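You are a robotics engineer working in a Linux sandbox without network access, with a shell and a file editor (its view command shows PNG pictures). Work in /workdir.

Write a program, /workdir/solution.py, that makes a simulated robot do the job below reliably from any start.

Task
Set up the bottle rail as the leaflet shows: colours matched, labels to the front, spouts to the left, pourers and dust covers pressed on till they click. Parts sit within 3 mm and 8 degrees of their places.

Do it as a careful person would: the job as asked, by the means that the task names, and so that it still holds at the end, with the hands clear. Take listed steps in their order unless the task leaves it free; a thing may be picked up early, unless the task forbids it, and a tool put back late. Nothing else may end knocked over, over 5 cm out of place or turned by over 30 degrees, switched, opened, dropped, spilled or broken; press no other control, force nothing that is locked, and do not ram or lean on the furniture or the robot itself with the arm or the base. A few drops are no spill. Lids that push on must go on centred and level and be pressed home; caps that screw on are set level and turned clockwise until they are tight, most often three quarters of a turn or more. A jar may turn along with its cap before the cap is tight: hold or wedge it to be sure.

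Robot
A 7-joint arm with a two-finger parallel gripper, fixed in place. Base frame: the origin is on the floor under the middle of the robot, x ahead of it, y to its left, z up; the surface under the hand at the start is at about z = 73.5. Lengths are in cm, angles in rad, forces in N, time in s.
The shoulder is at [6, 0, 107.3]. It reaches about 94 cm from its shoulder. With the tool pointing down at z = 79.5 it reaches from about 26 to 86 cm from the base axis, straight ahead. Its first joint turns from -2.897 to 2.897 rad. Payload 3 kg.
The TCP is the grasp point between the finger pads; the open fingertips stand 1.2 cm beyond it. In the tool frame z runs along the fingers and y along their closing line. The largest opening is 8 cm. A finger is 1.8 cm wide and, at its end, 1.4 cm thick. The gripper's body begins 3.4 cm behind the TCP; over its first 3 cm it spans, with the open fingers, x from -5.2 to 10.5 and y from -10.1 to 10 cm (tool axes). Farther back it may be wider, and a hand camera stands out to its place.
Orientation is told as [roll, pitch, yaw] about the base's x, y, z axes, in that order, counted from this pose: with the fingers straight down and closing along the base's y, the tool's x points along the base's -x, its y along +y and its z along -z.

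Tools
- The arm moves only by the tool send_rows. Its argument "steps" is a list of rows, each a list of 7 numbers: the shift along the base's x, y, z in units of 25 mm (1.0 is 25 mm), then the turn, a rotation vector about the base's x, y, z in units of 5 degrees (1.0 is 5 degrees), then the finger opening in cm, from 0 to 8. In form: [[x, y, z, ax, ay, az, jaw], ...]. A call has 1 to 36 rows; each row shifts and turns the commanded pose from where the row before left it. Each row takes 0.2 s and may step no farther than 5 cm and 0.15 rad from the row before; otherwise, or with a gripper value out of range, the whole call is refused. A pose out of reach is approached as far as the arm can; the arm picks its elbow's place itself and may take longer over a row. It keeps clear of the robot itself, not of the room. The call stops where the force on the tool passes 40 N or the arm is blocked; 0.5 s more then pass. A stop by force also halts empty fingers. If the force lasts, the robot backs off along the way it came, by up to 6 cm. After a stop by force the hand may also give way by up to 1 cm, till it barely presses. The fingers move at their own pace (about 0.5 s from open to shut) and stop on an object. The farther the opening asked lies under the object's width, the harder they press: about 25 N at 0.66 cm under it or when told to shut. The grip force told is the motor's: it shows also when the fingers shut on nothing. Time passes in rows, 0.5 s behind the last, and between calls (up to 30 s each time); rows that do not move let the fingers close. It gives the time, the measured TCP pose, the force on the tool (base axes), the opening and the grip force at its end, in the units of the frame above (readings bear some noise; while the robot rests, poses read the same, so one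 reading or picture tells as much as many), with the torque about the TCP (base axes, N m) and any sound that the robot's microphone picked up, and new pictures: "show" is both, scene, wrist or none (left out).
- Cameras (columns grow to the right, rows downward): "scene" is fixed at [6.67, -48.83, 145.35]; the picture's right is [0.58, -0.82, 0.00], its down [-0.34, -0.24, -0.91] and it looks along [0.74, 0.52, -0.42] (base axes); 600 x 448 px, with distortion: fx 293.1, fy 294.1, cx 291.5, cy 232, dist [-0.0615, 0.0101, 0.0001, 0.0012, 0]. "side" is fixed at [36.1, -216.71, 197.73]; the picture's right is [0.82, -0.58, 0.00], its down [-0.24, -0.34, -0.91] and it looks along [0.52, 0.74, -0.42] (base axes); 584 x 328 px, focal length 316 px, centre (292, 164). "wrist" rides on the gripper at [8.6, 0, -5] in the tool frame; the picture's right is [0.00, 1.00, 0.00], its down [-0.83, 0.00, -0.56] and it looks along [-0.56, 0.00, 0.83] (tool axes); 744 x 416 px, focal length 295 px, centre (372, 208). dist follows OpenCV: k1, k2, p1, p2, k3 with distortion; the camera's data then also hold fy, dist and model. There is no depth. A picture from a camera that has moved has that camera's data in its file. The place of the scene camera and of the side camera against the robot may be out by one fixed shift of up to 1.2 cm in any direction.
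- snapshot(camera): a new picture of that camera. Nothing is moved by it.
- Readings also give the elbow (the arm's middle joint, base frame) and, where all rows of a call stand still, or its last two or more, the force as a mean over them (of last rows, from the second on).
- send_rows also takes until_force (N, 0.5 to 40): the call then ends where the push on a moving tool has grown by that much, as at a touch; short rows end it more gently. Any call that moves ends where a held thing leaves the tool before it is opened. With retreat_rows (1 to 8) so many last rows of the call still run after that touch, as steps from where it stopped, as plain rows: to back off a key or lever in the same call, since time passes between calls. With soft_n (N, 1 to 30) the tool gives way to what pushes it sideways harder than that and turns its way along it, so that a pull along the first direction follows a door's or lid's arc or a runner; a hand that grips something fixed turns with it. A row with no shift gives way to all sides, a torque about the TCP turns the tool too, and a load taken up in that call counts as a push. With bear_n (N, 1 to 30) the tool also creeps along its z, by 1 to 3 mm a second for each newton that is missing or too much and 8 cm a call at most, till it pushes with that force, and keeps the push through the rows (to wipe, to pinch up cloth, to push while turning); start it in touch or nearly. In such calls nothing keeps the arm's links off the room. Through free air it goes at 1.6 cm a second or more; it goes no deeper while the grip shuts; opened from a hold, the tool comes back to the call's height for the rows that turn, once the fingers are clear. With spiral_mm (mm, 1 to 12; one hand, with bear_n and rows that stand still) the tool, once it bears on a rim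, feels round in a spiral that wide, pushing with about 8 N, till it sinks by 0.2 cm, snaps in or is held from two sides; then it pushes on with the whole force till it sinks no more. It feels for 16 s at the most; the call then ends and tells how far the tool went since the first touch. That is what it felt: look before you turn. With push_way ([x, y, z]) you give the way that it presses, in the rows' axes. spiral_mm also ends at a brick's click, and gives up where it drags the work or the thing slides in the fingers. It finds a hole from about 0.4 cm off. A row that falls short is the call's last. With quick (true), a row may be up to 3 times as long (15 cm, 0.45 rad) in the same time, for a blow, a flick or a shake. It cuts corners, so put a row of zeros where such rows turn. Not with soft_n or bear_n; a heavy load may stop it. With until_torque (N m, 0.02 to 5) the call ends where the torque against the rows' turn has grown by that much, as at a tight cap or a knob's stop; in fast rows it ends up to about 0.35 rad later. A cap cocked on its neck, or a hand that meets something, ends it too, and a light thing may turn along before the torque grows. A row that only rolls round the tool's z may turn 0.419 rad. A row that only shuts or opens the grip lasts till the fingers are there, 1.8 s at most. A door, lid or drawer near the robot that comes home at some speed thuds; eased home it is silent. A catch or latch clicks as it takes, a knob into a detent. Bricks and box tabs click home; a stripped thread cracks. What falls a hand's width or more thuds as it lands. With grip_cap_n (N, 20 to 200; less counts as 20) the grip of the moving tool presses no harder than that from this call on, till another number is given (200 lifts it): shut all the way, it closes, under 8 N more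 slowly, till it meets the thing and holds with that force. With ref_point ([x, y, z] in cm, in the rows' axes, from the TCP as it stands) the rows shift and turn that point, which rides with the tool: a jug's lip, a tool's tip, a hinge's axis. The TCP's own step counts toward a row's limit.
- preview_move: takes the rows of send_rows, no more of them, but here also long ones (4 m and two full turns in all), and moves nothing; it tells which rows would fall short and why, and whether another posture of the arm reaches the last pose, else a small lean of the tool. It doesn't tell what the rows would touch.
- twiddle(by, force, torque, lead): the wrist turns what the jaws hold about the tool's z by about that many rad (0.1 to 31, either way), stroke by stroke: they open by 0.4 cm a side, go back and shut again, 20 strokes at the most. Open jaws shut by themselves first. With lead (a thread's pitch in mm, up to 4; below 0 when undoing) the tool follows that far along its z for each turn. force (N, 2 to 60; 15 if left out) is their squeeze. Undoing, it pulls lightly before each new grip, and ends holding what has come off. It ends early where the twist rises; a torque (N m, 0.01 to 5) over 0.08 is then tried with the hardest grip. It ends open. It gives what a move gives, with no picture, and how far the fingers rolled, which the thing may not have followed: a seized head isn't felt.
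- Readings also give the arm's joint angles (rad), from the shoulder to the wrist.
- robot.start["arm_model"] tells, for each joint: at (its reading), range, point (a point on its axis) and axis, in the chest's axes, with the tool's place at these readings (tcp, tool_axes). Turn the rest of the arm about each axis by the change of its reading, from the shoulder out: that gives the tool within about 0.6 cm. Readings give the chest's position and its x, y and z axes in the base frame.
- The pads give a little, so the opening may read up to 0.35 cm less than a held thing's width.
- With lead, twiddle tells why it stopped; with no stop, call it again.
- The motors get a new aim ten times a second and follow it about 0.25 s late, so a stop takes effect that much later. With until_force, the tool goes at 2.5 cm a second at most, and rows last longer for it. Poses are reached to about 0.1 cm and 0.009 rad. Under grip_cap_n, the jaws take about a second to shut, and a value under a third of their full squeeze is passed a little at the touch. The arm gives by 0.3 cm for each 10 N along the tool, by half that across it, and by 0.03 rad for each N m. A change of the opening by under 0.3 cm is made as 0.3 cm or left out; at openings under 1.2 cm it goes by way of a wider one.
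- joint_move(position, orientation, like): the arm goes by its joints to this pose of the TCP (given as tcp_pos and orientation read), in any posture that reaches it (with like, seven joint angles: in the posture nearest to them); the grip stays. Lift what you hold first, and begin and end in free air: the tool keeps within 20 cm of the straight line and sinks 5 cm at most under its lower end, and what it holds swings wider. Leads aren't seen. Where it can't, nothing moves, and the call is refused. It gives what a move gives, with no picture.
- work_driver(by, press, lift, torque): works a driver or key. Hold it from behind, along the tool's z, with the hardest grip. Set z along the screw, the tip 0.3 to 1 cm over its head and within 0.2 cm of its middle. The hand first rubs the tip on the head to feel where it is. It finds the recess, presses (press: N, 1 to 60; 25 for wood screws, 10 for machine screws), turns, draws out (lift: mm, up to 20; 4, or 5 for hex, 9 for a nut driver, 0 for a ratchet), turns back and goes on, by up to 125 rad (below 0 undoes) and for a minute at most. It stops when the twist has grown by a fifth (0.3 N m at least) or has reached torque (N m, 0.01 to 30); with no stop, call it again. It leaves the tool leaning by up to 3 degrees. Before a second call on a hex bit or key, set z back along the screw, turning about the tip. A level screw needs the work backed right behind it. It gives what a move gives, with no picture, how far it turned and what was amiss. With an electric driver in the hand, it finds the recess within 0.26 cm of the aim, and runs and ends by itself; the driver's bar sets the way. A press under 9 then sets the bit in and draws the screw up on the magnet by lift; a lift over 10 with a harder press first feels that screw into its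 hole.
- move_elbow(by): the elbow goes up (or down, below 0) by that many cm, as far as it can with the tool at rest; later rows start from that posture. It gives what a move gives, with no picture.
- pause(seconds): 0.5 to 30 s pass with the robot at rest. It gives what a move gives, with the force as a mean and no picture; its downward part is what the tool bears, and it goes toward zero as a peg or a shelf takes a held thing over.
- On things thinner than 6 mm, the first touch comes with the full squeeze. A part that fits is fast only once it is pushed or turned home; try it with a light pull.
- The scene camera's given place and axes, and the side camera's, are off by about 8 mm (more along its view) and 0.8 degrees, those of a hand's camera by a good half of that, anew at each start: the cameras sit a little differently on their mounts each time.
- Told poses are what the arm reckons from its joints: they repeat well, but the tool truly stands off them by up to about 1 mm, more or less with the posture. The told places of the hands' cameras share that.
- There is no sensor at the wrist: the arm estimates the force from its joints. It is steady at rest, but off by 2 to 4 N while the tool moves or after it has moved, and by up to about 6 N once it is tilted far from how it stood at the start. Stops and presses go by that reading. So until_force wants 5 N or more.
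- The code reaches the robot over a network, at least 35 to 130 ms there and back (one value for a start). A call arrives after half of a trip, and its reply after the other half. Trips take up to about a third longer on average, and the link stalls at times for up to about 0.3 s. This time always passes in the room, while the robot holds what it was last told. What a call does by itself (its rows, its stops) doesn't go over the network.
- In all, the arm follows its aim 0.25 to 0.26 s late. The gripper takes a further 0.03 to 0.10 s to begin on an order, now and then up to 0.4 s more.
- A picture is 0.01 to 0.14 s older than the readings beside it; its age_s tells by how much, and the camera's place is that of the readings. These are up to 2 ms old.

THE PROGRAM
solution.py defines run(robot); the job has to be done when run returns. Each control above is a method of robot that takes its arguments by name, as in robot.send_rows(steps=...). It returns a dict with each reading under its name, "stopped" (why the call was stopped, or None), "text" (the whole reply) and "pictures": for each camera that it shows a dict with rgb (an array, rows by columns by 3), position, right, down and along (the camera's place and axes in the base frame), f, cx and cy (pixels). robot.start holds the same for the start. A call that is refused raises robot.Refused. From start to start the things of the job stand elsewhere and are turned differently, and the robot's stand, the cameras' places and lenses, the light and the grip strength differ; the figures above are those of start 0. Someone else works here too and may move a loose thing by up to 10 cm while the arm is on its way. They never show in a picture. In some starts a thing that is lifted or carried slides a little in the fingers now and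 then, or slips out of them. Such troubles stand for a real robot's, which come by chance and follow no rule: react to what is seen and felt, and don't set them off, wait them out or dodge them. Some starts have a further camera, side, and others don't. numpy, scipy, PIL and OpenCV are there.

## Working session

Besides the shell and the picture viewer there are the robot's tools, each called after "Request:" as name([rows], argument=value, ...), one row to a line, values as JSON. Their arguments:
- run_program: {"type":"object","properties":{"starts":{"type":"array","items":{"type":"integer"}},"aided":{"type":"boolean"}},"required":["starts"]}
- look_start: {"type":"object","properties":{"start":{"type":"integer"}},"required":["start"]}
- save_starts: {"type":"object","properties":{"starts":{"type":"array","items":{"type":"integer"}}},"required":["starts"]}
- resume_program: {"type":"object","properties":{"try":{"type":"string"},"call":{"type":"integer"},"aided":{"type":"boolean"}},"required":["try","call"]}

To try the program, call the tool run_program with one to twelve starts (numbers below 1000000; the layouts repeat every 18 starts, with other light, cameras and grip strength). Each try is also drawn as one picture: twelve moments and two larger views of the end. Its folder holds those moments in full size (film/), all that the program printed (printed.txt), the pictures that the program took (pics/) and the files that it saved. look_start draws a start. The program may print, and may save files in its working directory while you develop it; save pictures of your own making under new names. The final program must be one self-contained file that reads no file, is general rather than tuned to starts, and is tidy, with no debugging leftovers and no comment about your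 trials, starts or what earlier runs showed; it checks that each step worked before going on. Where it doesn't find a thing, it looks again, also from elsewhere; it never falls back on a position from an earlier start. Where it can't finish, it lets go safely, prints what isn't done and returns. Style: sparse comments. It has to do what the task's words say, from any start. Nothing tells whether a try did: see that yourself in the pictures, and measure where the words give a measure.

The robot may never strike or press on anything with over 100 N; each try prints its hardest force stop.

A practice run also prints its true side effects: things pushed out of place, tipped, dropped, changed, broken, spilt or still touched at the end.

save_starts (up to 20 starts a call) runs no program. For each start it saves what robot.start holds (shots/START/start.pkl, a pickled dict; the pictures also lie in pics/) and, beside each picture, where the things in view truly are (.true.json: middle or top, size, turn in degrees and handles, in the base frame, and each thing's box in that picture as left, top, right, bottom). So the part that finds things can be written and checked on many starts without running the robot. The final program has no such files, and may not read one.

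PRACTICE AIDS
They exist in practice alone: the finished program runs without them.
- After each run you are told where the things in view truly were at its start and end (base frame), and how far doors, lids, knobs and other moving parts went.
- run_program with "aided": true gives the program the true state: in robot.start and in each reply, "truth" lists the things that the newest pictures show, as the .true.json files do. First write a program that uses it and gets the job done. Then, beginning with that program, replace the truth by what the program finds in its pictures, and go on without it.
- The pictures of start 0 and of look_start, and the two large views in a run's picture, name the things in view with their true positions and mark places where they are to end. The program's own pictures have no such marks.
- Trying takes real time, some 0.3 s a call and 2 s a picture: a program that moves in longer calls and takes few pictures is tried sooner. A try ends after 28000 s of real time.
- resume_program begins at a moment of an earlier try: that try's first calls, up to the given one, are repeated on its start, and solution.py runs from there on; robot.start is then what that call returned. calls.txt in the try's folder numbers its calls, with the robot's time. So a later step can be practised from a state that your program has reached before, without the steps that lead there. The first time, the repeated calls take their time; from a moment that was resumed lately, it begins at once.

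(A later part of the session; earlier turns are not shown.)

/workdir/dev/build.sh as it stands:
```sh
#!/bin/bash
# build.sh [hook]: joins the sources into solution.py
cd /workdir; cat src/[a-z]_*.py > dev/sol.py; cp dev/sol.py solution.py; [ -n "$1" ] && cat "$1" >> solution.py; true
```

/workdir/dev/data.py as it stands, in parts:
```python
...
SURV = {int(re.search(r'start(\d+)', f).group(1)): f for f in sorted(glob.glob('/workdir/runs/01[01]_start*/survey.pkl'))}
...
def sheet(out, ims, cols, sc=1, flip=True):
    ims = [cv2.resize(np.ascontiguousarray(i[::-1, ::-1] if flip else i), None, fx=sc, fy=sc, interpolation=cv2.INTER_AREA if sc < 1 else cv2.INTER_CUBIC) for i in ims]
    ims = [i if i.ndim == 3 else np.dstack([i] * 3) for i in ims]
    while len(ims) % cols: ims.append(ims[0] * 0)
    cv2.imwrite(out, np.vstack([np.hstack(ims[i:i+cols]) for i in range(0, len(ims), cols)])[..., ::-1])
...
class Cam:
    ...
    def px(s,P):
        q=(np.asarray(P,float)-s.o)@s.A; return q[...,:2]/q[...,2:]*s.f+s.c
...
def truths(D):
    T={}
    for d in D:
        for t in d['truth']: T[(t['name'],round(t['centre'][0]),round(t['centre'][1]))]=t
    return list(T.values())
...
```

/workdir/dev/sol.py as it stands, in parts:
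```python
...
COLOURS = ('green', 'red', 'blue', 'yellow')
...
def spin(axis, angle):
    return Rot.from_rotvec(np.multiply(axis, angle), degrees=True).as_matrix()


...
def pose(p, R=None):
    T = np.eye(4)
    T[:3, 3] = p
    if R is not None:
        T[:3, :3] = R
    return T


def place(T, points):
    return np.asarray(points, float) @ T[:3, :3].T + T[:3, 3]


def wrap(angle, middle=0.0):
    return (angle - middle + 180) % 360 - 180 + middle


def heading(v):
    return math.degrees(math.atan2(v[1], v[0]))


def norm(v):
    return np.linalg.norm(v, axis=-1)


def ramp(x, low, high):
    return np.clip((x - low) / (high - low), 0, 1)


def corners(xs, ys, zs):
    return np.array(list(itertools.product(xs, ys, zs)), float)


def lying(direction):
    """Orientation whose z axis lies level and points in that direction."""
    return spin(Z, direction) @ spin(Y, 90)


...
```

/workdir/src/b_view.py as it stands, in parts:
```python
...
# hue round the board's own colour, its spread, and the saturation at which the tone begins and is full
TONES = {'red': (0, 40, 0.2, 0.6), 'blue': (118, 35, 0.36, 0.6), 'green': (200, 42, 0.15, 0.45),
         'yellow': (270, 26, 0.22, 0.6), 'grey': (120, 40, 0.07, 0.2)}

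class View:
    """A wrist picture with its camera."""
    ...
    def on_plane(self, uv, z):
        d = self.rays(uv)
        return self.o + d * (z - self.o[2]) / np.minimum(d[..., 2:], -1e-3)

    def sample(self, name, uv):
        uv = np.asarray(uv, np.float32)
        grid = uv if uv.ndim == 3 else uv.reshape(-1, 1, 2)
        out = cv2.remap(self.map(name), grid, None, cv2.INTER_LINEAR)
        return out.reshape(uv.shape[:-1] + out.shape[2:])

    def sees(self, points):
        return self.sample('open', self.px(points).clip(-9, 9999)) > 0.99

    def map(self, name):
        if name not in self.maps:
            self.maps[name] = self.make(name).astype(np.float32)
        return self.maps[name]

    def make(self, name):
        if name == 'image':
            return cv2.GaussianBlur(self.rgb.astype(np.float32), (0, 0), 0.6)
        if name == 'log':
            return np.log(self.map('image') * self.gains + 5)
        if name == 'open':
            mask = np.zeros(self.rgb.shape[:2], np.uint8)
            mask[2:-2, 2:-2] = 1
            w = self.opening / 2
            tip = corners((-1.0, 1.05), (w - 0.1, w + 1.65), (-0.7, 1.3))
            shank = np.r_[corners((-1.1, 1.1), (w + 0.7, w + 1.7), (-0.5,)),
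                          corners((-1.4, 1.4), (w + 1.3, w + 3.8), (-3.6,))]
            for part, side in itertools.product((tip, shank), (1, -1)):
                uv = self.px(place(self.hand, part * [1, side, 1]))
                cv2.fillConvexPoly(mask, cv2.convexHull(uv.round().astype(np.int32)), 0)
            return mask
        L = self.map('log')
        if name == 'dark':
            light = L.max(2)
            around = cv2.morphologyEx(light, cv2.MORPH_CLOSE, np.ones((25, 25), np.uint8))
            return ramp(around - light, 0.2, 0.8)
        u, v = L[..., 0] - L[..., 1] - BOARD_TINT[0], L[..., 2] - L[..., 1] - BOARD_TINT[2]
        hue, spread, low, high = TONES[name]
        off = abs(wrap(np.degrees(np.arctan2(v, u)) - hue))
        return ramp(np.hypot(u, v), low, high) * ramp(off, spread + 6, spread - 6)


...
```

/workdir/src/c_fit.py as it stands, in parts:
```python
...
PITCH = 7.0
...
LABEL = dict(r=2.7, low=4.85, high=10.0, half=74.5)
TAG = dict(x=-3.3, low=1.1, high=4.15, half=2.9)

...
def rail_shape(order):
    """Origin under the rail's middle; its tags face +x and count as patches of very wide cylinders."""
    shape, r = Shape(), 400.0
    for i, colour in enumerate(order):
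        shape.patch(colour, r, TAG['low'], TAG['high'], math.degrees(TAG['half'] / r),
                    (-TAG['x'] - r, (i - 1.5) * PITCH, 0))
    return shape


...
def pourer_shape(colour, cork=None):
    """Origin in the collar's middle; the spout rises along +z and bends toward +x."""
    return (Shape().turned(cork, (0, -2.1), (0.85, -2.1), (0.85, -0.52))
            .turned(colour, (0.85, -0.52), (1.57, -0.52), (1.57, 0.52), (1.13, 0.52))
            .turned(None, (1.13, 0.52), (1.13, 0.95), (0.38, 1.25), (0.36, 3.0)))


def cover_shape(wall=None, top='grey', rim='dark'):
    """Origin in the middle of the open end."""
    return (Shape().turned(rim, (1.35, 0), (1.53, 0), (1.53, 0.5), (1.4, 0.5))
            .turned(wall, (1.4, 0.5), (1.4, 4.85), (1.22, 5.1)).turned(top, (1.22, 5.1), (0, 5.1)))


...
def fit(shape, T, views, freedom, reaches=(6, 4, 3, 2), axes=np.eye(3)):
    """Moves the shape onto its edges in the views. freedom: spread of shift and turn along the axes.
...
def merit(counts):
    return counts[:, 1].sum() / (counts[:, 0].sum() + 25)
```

View /workdir/v/a.png

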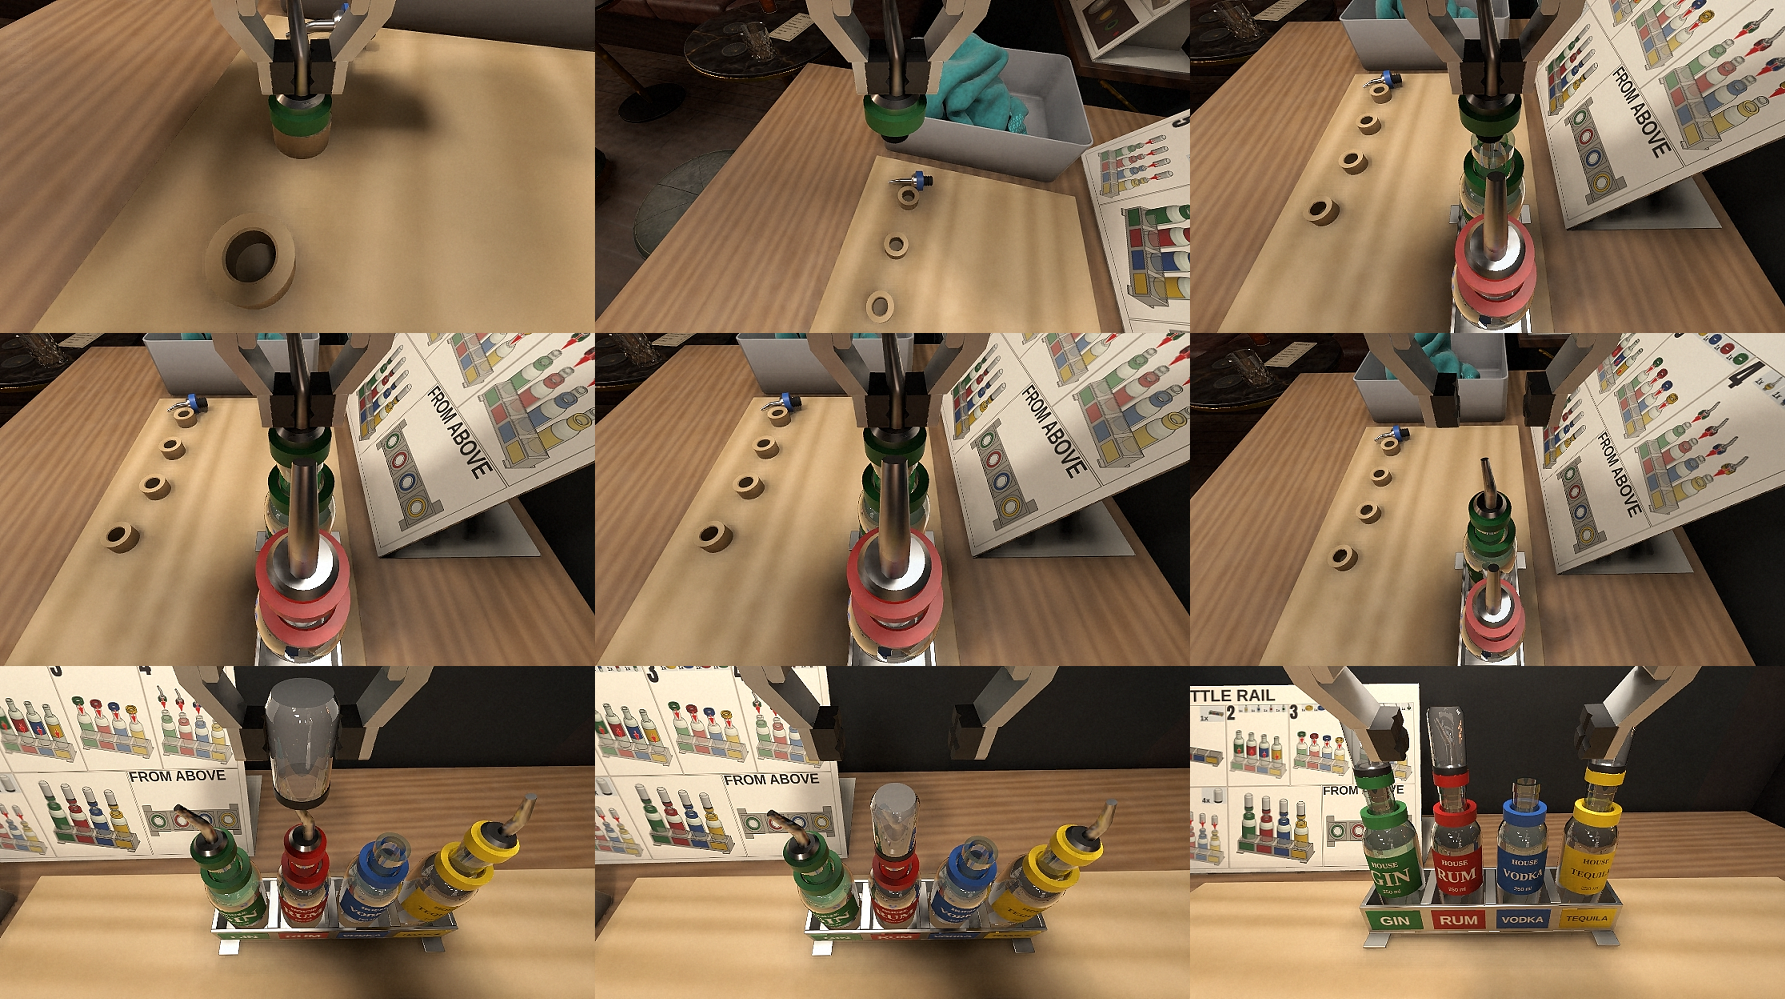

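```bash
cd /workdir; cat > src/d_find.py <<'E'
# ---------------------------------------------------------------- finding things

SLIDE, SLIDE_TURN = (1, 1, 0, 0, 0, 0), (1, 1, 0, 0, 0, 25)
COLLAR_STANDING, COLLAR_LYING = 2.3, 1.6
WIDE = (12, 8, 5, 3, 2)


class Thing:
    def __init__(self, kind, colour, T, score=1.0):
        self.kind, self.colour, self.T, self.score = kind, colour, T, score

    def __str__(self):
        return f'{self.colour} {self.kind}' if self.colour else self.kind

    @property
    def p(self):
        return self.T[:3, 3]

    @property
    def upright(self):
        return self.T[2, 2] > 0.7

    @property
    def shape(self):
        if self.kind == 'pourer':
            return pourer_shape(self.colour, None if self.upright else 'dark')
        if self.kind == 'cover':
            return cover_shape() if self.upright else cover_shape('grey', None)
        return {'bottle': bottle_shape, 'ring': ring_shape}[self.kind](self.colour)

    @property
    def middle(self):
        return place(self.T, self.shape.box.mean(0))

    def refit(self, views, reaches=(6, 4, 3, 2)):
        freedom = SLIDE_TURN if self.kind == 'bottle' or not self.upright else SLIDE
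        T, counts = fit(self.shape, self.T, views, freedom, reaches)
        return Thing(self.kind, self.colour, T, merit(counts))


def blobs(view, tone, z, least=0.8, most=45):
    """Middles of the patches of that tone, taken to lie at height z; sizes in cm2."""
    mask = cv2.morphologyEx(((view.map(tone) > 0.5) * view.map('open')).astype(np.uint8), cv2.MORPH_CLOSE, np.ones((5, 5)))
    _, _, stats, middles = cv2.connectedComponentsWithStats(mask)
    points = view.on_plane(middles[1:], z)
    depth = (points - view.o) @ view.A[:, 2]
    area = stats[1:, cv2.CC_STAT_AREA] * (depth / view.f) ** 2
    return points[(area > least) & (area < most) & (stats[1:, cv2.CC_STAT_AREA] > 25) & (norm(points - view.o) < 48)]


def seeds(views, tone, z, within, gap=1.5, **sizes):
    groups = []
    for point in (p for view in views for p in blobs(view, tone, z, **sizes) if within(p)):
        near = [g for g in groups if norm(np.mean(g, 0) - point) < gap]
        if near:
            near[0].append(point)
        else:
            groups.append([point])
    return [np.mean(g, 0) for g in groups]


def nearest(views, point, count):
    seeing = [v for v in views if v.sees(point + corners((-1, 1), (-1, 1), (0,))).mean() > 0.7]
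    return sorted(seeing, key=lambda v: norm(v.o - point))[:count]


def settle(guesses, views, count=4, keep=3):
    """Fits a few guesses at one thing roughly, the best of them finely, and gives the winner."""
    views = nearest(views, np.mean([g.middle for g in guesses], 0), count)
    rough = sorted((g.refit(views, WIDE[:2]) for g in guesses), key=lambda g: -g.score)
    return max((g.refit(views, WIDE[1:]) for g in rough[:keep]), key=lambda g: g.score)


def find_rail(views, floor):
    """The rail's pose, the order of its tags, and the score."""
    best = None, None, 0.0
    for view in views:
        for tags in itertools.product(*(blobs(view, c, floor + 2.6, least=2.5) for c in COLOURS)):
            order = np.argsort([-p[1] for p in tags])
            tags = np.array(tags)[order]
            along = (tags[3] - tags[0]) / 3
            if abs(norm(along) - PITCH) < 1.0 and norm(np.diff(tags, axis=0) - along).max() < 1.2:
                R = spin(Z, heading(along) - 90)
                names = [COLOURS[i] for i in order]
                T = pose([*(tags.mean(0) - TAG['front'] * R[:, 0])[:2], floor], R)
                T, counts = fit(rail_shape(names), T, [view], (1, 1, 1, 0, 0, 5), WIDE)
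                if merit(counts) > best[2]:
                    best = T, names, merit(counts)
    return best


def find_bottle(views, colour, floor, within):
    found = []
    for p in seeds(views, colour, floor + 7.4, within, gap=2.5, least=2):
        guesses = [Thing('bottle', colour, pose([*(p - 2.3 * spin(Z, a)[:, 0])[:2], floor], spin(Z, a)))
                   for a in range(0, 360, 45)]
        found.append(settle(guesses, views, 5))
    return max((t for t in found if within(t.p)), key=lambda t: t.score, default=None)


def find_small(views, colour, floor, within):
    """The ring and the pourer of one colour, each None if not seen."""
    found = []
    for p in seeds(views, colour, floor + 1.4, within):
        ring = settle([Thing('ring', colour, pose([*p[:2], floor + 0.6]))], views)
        standing = settle([Thing('pourer', colour, pose([*p[:2], floor + COLLAR_STANDING]))], views)
        found += [ring, standing]
        if ring.score < 0.7:
            found.append(settle([Thing('pourer', colour, pose([*p[:2], floor + COLLAR_LYING], lying(a)))
                                 for a in range(0, 360, 45)], views))
    best = {}
    for thing in sorted(found, key=lambda t: -t.score):
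        if thing.score > 0.3 and within(thing.p) and all(norm(thing.p - t.p) > 2.5 for t in best.values()):
            best.setdefault(thing.kind, thing)
    return best.get('ring'), best.get('pourer')


def find_covers(views, floor, within):
    found = [settle([Thing('cover', None, pose([*p[:2], floor]))], views)
             for p in seeds(views, 'grey', floor + 4.6, within, gap=1.0, least=2.5)]
    for p in seeds(views, 'grey', floor + 2.0, within, least=4):
        if all(norm(t.p - p) > 3 for t in found if t.score > 0.5):
            found.append(settle([Thing('cover', None, pose([*(p - 2.8 * spin(Z, a)[:, 0])[:2], floor + 1.52], lying(a)))
                                 for a in range(0, 360, 45)], views))
    covers = []
    for thing in sorted(found, key=lambda t: -t.score):
        if thing.score > 0.3 and within(thing.p) and all(norm(thing.middle - t.middle) > 2.6 for t in covers):
            covers.append(thing)
    return covers


def spout_direction(views, T):
    """Which way the spout of an upright pourer bends, and how clearly that shows."""
    u = np.linspace(0.3, 0.97, 12)
    angles = np.arange(0, 360, 1.5)
    ways = np.array([spin(Z, a)[:, 0] for a in angles])
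    line = T[:3, 3] + (SPOUT['knee'] + SPOUT['rise'] * u)[:, None] * T[:3, 2] + SPOUT['bend'] * u[:, None] * ways[:, None]
    score = np.zeros(len(angles))
    for view in views:
        uv = view.px(line)
        along = np.gradient(uv, axis=1)
        across = along[..., ::-1] * [1, -1] / (norm(along)[..., None] + 1e-9)
        r = ((SPOUT['r'] - SPOUT['taper'] * u) * view.f / ((line - view.o) @ view.A[:, 2]))[..., None]

        def busy(offsets):
            return np.mean([view.sample('busy', uv + across * d) for d in offsets], 0)

        inside = busy([(r + 0.5) * k for k in np.linspace(-1, 1, 7)])
        beside = busy([side * (r + d) for side in (-1, 1) for d in (2, 3, 4)])
        score += ((inside - beside) * view.sees(line)).mean(1) / len(views)
    top = (np.maximum(score - 0.85 * score.max(), 0) * (abs(wrap(angles - angles[score.argmax()])) < 25)) @ ways
    return heading(top), score.max()


E
python3 - <<'E'
s=open('/workdir/src/c_fit.py').read()
s=s.replace("TAG = dict(x=-3.3,","SPOUT = dict(knee=2.6, rise=2.4, bend=1.05, r=0.36, taper=0.16)\nTAG = dict(front=3.3,").replace("(-TAG['x'] - r,","(TAG['front'] - r,")
open('/workdir/src/c_fit.py','w').write(s)
s=open('/workdir/src/b_view.py').read()
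s=s.replace("""        u, v = L[..., 0]""","""        if name == 'busy':
            dv, du = np.gradient(cv2.GaussianBlur(L, (0, 0), 0.6), axis=(0, 1))
            return ramp(np.sqrt((du * du + dv * dv).mean(2)), 0.012, 0.06)
        u, v = L[..., 0]""")
open('/workdir/src/b_view.py','w').write(s)
E
dev/build.sh; cat > dev/t3.py <<'E'
import sys,time; sys.path.insert(0,'/workdir/dev')
from data import *; from sol import *
np.set_printoptions(precision=2,suppress=True,linewidth=200)
K=dict(gin='green',rum='red',vodka='blue',tequila='yellow')
w=sys.argv[1]
for s in sorted(SURV)[int(sys.argv[2])::2]:
    D,V=views(s); T=truths(D); sh=D[1]['sh']; t0=time.time(); o=f'{s}:'
    def within(p):
        q=p-sh; return 42<q[0]<79 and -25<q[1]<63.5 and not (q[0]>67.5 and 4<q[1]<34)
    def tr(name): return [t for t in T if name in t['name']]
    if 'r' in w:
        U=View(D[0]['pic'],pose(D[0]['p'],D[0]['R']),8); R,n,m=find_rail([U],74.4); o+=f' rail {R[:3,3]-sh-[71.8,19,74.4]} {"".join(c[0] for c in n)} {m:.2f}'
    if 'b' in w:
        for k,c in K.items():
            t=tr(k)[0]; f=find_bottle([V[i] for i in (12,13,16,17)],c,74.4,within)
            o+=f' {c[0]} none' if f is None else f' {c[0]} {norm(f.p[:2]-t["centre"][:2]):.2f} {wrap(heading(f.T[:,0])-t["yaw"]+90):.0f}° m{f.score:.2f}'
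    if 's' in w:
        U=[V[i] for i in (0,3,5,6,7,8)]
        for c in COLOURS:
            r,p=find_small(U,c,74.4,within); t=tr(c+' neck')[0]
            o+=f' | {c[0]} '+('noring' if r is None else f'{norm(r.p[:2]-t["centre"][:2]):.2f} m{r.score:.2f}'); t=tr(c+' pourer')[0]
            if p is None: o+=' nopourer'; continue
            o+=f' {"S" if p.upright else "L"}{"" if p.upright==(t["tilt"]<10) else "!!"} {norm(place(p.T,[0,0,1.5])[:2]-t["centre"][:2]):.2f} m{p.score:.2f}'
            if p.upright: a,m=spout_direction(nearest(U,p.p,4),p.T); o+=f' {wrap(a-t["yaw"]-180):.0f}°({m:.2f})'
    if 'c' in w:
        F=find_covers([V[i] for i in (0,12,14,15,19)],74.4,within); o+=f' {len(F)} covers'
        for f in F:
            m=place(f.T,[0,0,2.55]); t=min(tr('cover'),key=lambda t:norm(m-t['centre']))
            o+=f' | {"S" if f.upright else "L"}{"" if f.upright==(t["tilt"]<10) else "!!"} {norm((m-t["centre"])[:2]):.2f} m{f.score:.2f}'+('' if f.upright else f' {wrap(heading(f.T[:,2])-t["yaw"]+90):.0f}°')
    print(o,f'{time.time()-t0:.0f}s',flush=True)
E
cat > dev/par.sh <<'E'
#!/bin/bash
export OMP_NUM_THREADS=1 OPENBLAS_NUM_THREADS=1
python3 "$@" 0 > /tmp/o0.txt 2>&1 & python3 "$@" 1 > /tmp/o1.txt 2>&1; wait; cat /tmp/o0.txt /tmp/o1.txt
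E
chmod +x dev/par.sh; dev/par.sh dev/t3.py rb; dev/par.sh dev/t3.py s
```

```text
0: rail [ 0.55 -0.28 -0.84] grby 0.67 g 0.09 0° m0.77 r 0.09 0° m0.66 b 0.08 -18° m0.57 y 0.08 -0° m0.66 1s
2: rail [0.34 0.02 0.24] grby 0.66 g 0.16 2° m0.75 r 0.11 1° m0.85 b 0.23 -93° m0.41 y 0.13 1° m0.66 1s
Traceback (most recent call last):
  File "/workdir/dev/t3.py", line 12, in <module>
    U=View(D[0]['pic'],pose(D[0]['p'],D[0]['R']),8); R,n,m=find_rail([U],74.4); o+=f' rail {R[:3,3]-sh-[71.8,19,74.4]} {"".join(c[0] for c in n)} {m:.2f}'
                                                                                            ~^^^^^^
TypeError: 'NoneType' object is not subscriptable
1: rail [-17.45  23.96  -0.03] bgyr 0.10 g 0.08 1° m0.56 r 0.07 0° m0.61 b 0.18 -37° m0.51 y 0.06 0° m0.61 2s
Traceback (most recent call last):
  File "/workdir/dev/t3.py", line 12, in <module>
    U=View(D[0]['pic'],pose(D[0]['p'],D[0]['R']),8); R,n,m=find_rail([U],74.4); o+=f' rail {R[:3,3]-sh-[71.8,19,74.4]} {"".join(c[0] for c in n)} {m:.2f}'
                                                                                            ~^^^^^^
TypeError: 'NoneType' object is not subscriptable
0: | g 0.09 m0.93 S 0.11 m0.80 -1°(0.52) | r 0.11 m0.97 S 0.09 m0.75 1°(0.45) | b 0.14 m0.88 L 0.05 m0.77 | y 0.09 m0.88 S 0.11 m0.46 1°(0.49) 3s
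2: | g 0.07 m0.92 S 0.10 m0.75 -6°(0.52) | r 0.12 m0.97 S 0.09 m0.71 -0°(0.44) | b 0.09 m0.83 S 0.12 m0.73 -4°(0.53) | y 0.15 m0.91 S 0.02 m0.38 1°(0.47) 3s
4: | g 0.04 m0.97 S 0.05 m0.71 1°(0.41) | r 0.06 m0.97 S 0.02 m0.61 -0°(0.32) | b 0.05 m0.87 L 0.06 m0.71 | y 0.03 m0.75 S 0.04 m0.50 4°(0.41) 3s
6: | g 0.11 m0.97 S 0.14 m0.81 -2°(0.47) | r 0.12 m0.93 S 0.13 m0.68 -1°(0.43) | b 0.15 m0.85 L 0.07 m0.71 | y 0.13 m0.88 S 0.13 m0.52 3°(0.46) 3s
8: | g 0.11 m0.97 L 0.06 m0.72 | r 0.10 m0.95 S 0.10 m0.71 -2°(0.43) | b 0.10 m0.84 L 0.08 m0.66 | y 0.12 m0.70 S 0.09 m0.45 5°(0.47) 3s
10: | g 0.11 m0.89 S 0.09 m0.74 -2°(0.51) | r 0.13 m0.92 S 0.10 m0.69 -1°(0.41) | b 0.11 m0.88 L 0.10 m0.61 | y 0.11 m0.90 S 0.10 m0.34 2°(0.47) 4s
14: | g 0.06 m0.95 L 0.04 m0.81 | r 0.06 m0.97 S 0.08 m0.70 0°(0.37) | b 0.04 m0.87 S 0.05 m0.75 -0°(0.53) | y 0.05 m0.75 S 0.06 m0.38 0°(0.46) 3s
16: | g 0.23 m0.92 S 0.14 m0.78 -5°(0.52) | r 0.33 m0.96 S 0.20 m0.74 0°(0.40) | b 0.25 m0.84 L 0.14 m0.62 | y 0.13 m0.90 S 0.14 m0.41 -2°(0.48) 3s
1: | g 0.11 m0.97 S 0.06 m0.70 -3°(0.45) | r 0.08 m0.90 S 0.04 m0.54 -1°(0.44) | b 0.06 m0.88 S 0.07 m0.71 -1°(0.48) | y 0.06 m0.64 S 0.05 m0.49 3°(0.41) 3s
3: | g 0.04 m0.91 S 0.04 m0.74 -2°(0.47) | r 0.04 m0.97 S 0.03 m0.67 0°(0.36) | b 0.05 m0.91 L 0.06 m0.76 | y 0.02 m0.94 S 0.06 m0.44 2°(0.48) 3s
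5: | g 0.06 m0.88 S 0.07 m0.76 -2°(0.45) | r 0.07 m0.97 S 0.07 m0.61 -13°(0.31) | b 0.06 m0.78 S 0.09 m0.72 2°(0.46) | y 0.08 m0.69 S 0.07 m0.41 3°(0.36) 4s
7: | g 0.05 m0.97 S 0.01 m0.78 -2°(0.47) | r 0.06 m0.96 S 0.03 m0.67 1°(0.35) | b 0.05 m0.93 S 0.02 m0.70 1°(0.49) | y 0.03 m0.92 S 0.03 m0.33 1°(0.46) 4s
9: | g 0.15 m0.97 S 0.10 m0.81 -4°(0.53) | r 0.14 m0.95 S 0.13 m0.73 -0°(0.40) | b 0.14 m0.88 L 0.14 m0.64 | y 0.14 m0.87 L 0.16 m0.75 3s
12: | g 0.05 m0.97 S 0.02 m0.77 -3°(0.48) | r 0.03 m0.97 S 0.02 m0.65 -2°(0.40) | b 0.02 m0.88 S 0.02 m0.70 -5°(0.39) | y 0.06 m0.90 S 0.01 m0.48 -1°(0.46) 3s
15: | g 0.01 m0.96 S 0.04 m0.78 -2°(0.48) | r 0.02 m0.92 S 0.02 m0.65 1°(0.34) | b 0.01 m0.85 L 0.05 m0.68 | y 0.03 m0.90 S 0.02 m0.56 0°(0.44) 3s
17: | g 0.06 m0.97 L 0.05 m0.73 | r 0.06 m0.95 S 0.09 m0.60 -4°(0.35) | b 0.06 m0.96 S 0.05 m0.72 -1°(0.52) | y 0.06 m0.76 S 0.06 m0.52 3°(0.30) 3s
```

```bash
cd /workdir; cat >> dev/data.py <<'E'
def tones(v):
    im = np.zeros(v.rgb.shape) + v.rgb.mean(2, keepdims=True) * 0.3
    for n, c in dict(green=(0, 255, 0), red=(255, 0, 0), blue=(0, 60, 255), yellow=(255, 255, 0)).items(): im += v.map(n)[..., None] * c
    return im.clip(0, 255).astype(np.uint8)
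E
python3 -c "
import sys; sys.path.insert(0,'dev')
from data import *
ims=[]
for s,i in ((1,0),(10,6),(2,13),(2,12)):
    D,V=views(s); ims+=[V[i].rgb,tones(V[i])]
sheet('v/a.png',ims,2)
"
```

```text
(no output)
```

View /workdir/v/a.png

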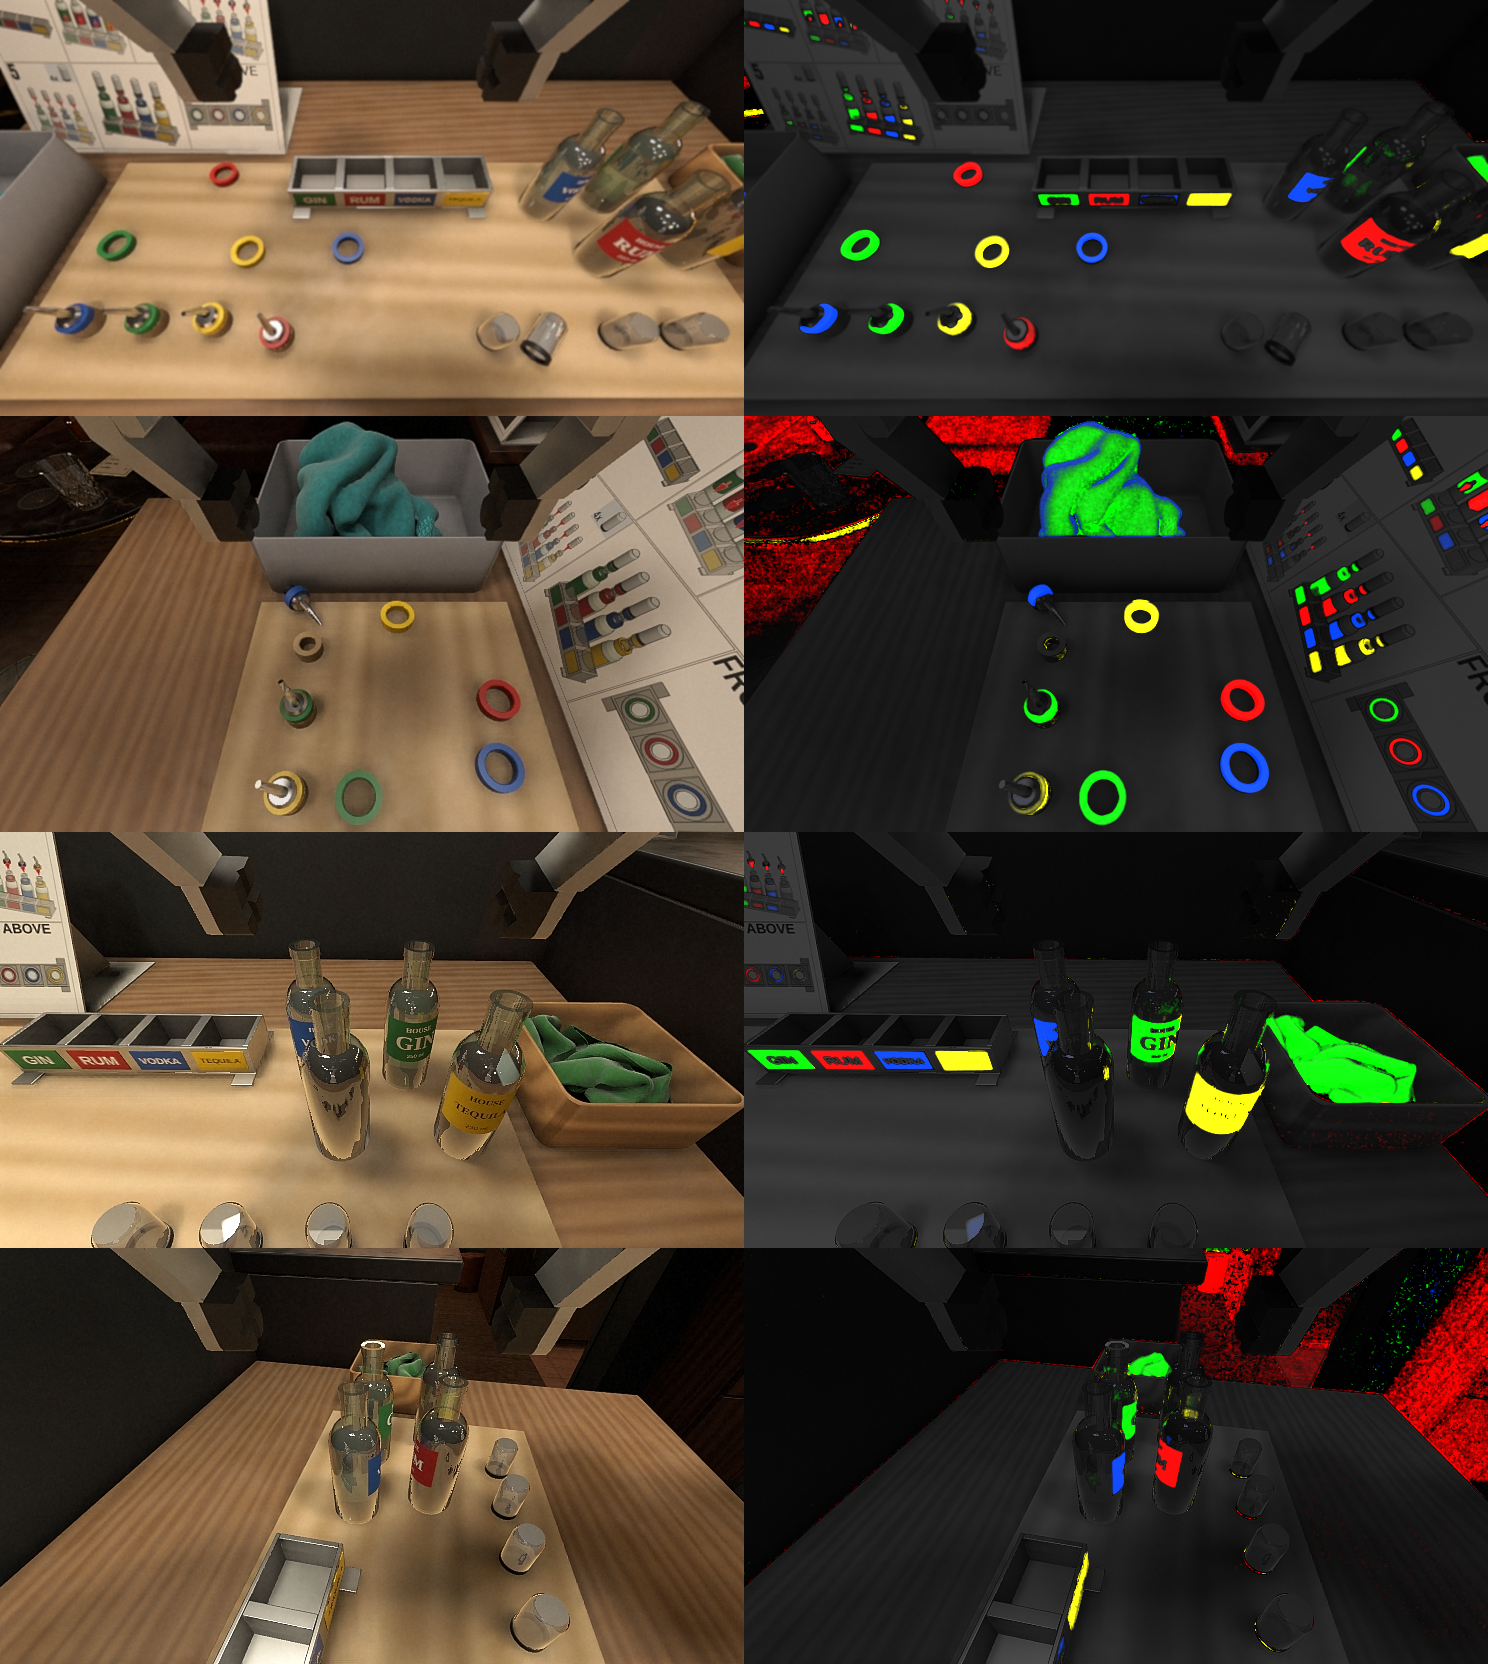

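```bash
cd /workdir; python3 - <<'E'
s=open('src/b_view.py').read()
s=s.replace("'blue': (118, 35, 0.36, 0.6)","'blue': (118, 35, 0.32, 0.54)").replace("'yellow': (270, 26, 0.22, 0.6)","'yellow': (267, 26, 0.16, 0.5)")
open('src/b_view.py','w').write(s)
s=open('src/d_find.py').read()
s=s.replace("""    def __init__(self, kind, colour, T, score=1.0):
        self.kind, self.colour, self.T, self.score = kind, colour, T, score
""","""    def __init__(self, kind, colour, T, counts=np.zeros((1, 2))):
        self.kind, self.colour, self.T = kind, colour, T
        self.score = merit(counts)
        self.support = counts[:, 1].sum() - 0.3 * counts[:, 0].sum()
""").replace("return Thing(self.kind, self.colour, T, merit(counts))","return Thing(self.kind, self.colour, T, counts)")
s=s.replace("key=lambda g: -g.score)","key=lambda g: -g.support)").replace("rough[:keep]), key=lambda g: g.score)","rough[:keep]), key=lambda g: g.support)")
s=s.replace("if within(t.p)), key=lambda t: t.score, default=None)","if within(t.p) and t.score > 0.3), key=lambda t: t.support, default=None)")
open('src/d_find.py','w').write(s)
s=open('dev/t3.py').read()
s=s.replace("U=View(D[0]['pic'],pose(D[0]['p'],D[0]['R']),8)","U=View(D[1]['pic'],pose(D[1]['p'],D[1]['R']),8)")
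open('dev/t3.py','w').write(s)
E
dev/build.sh; dev/par.sh dev/t3.py rb; dev/par.sh dev/t3.py c
```

```text
0: rail [ 0.93 -0.31 -0.51] grby 0.87 g 0.09 0° m0.77 r 0.09 0° m0.66 b 0.12 0° m0.61 y 0.08 -0° m0.68 1s
2: rail [0.2  0.05 0.22] grby 0.88 g 0.16 2° m0.75 r 0.11 1° m0.85 b 0.23 -93° m0.42 y 0.13 1° m0.70 2s
4: rail [ 0.22 -0.12 -0.65] grby 0.92 g 0.02 -1° m0.64 r 0.04 -0° m0.80 b 0.10 2° m0.55 y 0.00 0° m0.84 1s
6: rail [ 0.09  0.21 -0.21] grby 0.92 g 0.14 0° m0.73 r 0.12 -0° m0.62 b 0.17 -0° m0.53 y 0.14 0° m0.75 1s
8: rail [-0.3   0.48 -0.29] grby 0.85 g 0.18 1° m0.74 r 0.15 -2° m0.61 b 0.10 -37° m0.52 y 0.19 -0° m0.70 1s
10: rail [ 0.18 -0.07 -0.4 ] grby 0.90 g 0.10 1° m0.74 r 0.14 -1° m0.64 b 0.10 0° m0.59 y 0.12 1° m0.68 1s
14: rail [-0.39 -0.17  0.02] grby 0.87 g 0.05 1° m0.76 r 0.06 1° m0.66 b 0.03 1° m0.52 y 0.04 0° m0.66 1s
16: rail [ 0.12  0.43 -0.83] grby 0.81 g 0.19 1° m0.55 r 0.28 1° m0.52 b 0.30 -88° m0.50 y 0.19 1° m0.71 1s
1: rail [0.   0.36 0.27] grby 0.93 g 0.08 1° m0.56 r 0.07 0° m0.61 b 0.03 1° m0.51 y 0.07 -0° m0.61 2s
3: rail [ 1.46  0.39 -0.64] grby 0.92 g 0.03 1° m0.60 r 0.03 1° m0.66 b 0.07 1° m0.70 y 0.03 -2° m0.72 1s
5: rail [ 0.88 -0.17 -0.3 ] grby 0.89 g 0.06 0° m0.74 r 0.06 1° m0.65 b 0.09 2° m0.55 y 0.04 -2° m0.66 1s
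7: rail [-0.78  0.15  0.13] grby 0.92 g 0.03 1° m0.75 r 0.08 1° m0.63 b 0.05 -21° m0.51 y 0.07 -0° m0.70 1s
9: rail [ 0.16 -0.6  -0.11] grby 0.86 g 0.14 1° m0.75 r 0.15 0° m0.65 b 0.11 1° m0.63 y 0.14 1° m0.68 1s
12: rail [-0.37 -0.5   0.3 ] grby 0.88 g 0.06 1° m0.54 r 0.02 1° m0.59 b 0.02 1° m0.67 y 0.06 1° m0.70 1s
15: rail [ 0.32  0.06 -0.04] grby 0.93 g 0.02 -1° m0.77 r 0.08 -1° m0.68 b 0.07 -21° m0.43 y 0.05 -2° m0.71 1s
17: rail [ 0.82 -0.41 -0.18] grby 0.92 g 0.05 1° m0.71 r 0.09 1° m0.70 b 0.18 -20° m0.35 y 0.03 -0° m0.67 1s
0: 4 covers | S 0.13 m0.68 | S 0.15 m0.61 | S 0.15 m0.61 | L 0.19 m0.51 0° 6s
2: 4 covers | S 0.12 m0.64 | S 0.08 m0.63 | S 0.08 m0.62 | S 0.09 m0.56 7s
4: 4 covers | S 0.03 m0.65 | S 0.03 m0.61 | S 0.03 m0.54 | L 0.12 m0.50 1° 7s
6: 4 covers | S 0.16 m0.64 | S 0.17 m0.64 | S 0.15 m0.63 | S 0.15 m0.61 7s
8: 4 covers | S 0.13 m0.63 | S 0.16 m0.59 | S 0.20 m0.59 | S 0.17 m0.55 7s
10: 4 covers | L 0.04 m0.64 1° | S 0.09 m0.62 | S 0.09 m0.61 | S 0.11 m0.59 6s
14: 4 covers | S 0.05 m0.63 | S 0.07 m0.63 | S 0.04 m0.60 | L 0.05 m0.52 -0° 5s
16: 4 covers | S 0.23 m0.66 | S 0.21 m0.63 | L 0.22 m0.62 2° | L 0.19 m0.52 -1° 7s
1: 4 covers | S 0.03 m0.60 | S 0.05 m0.59 | L 0.13 m0.52 2° | S 0.05 m0.51 6s
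3: 4 covers | S 0.02 m0.72 | S 0.03 m0.68 | S 0.03 m0.62 | S 0.01 m0.61 6s
5: 4 covers | L 0.08 m0.61 -1° | S 0.02 m0.58 | L 0.12 m0.51 1° | L 0.18 m0.48 2° 7s
7: 4 covers | S 0.06 m0.69 | S 0.05 m0.63 | S 0.07 m0.61 | S 0.06 m0.59 5s
9: 4 covers | S 0.10 m0.67 | S 0.09 m0.63 | S 0.11 m0.62 | S 0.09 m0.61 5s
12: 4 covers | S 0.02 m0.68 | S 0.02 m0.66 | S 0.03 m0.62 | L 0.04 m0.55 -1° 7s
15: 4 covers | S 0.03 m0.69 | L 0.10 m0.63 -1° | L 0.09 m0.58 -1° | L 0.10 m0.47 2° 7s
17: 4 covers | S 0.08 m0.61 | S 0.09 m0.60 | S 0.09 m0.60 | L 0.12 m0.60 1° 7s
```

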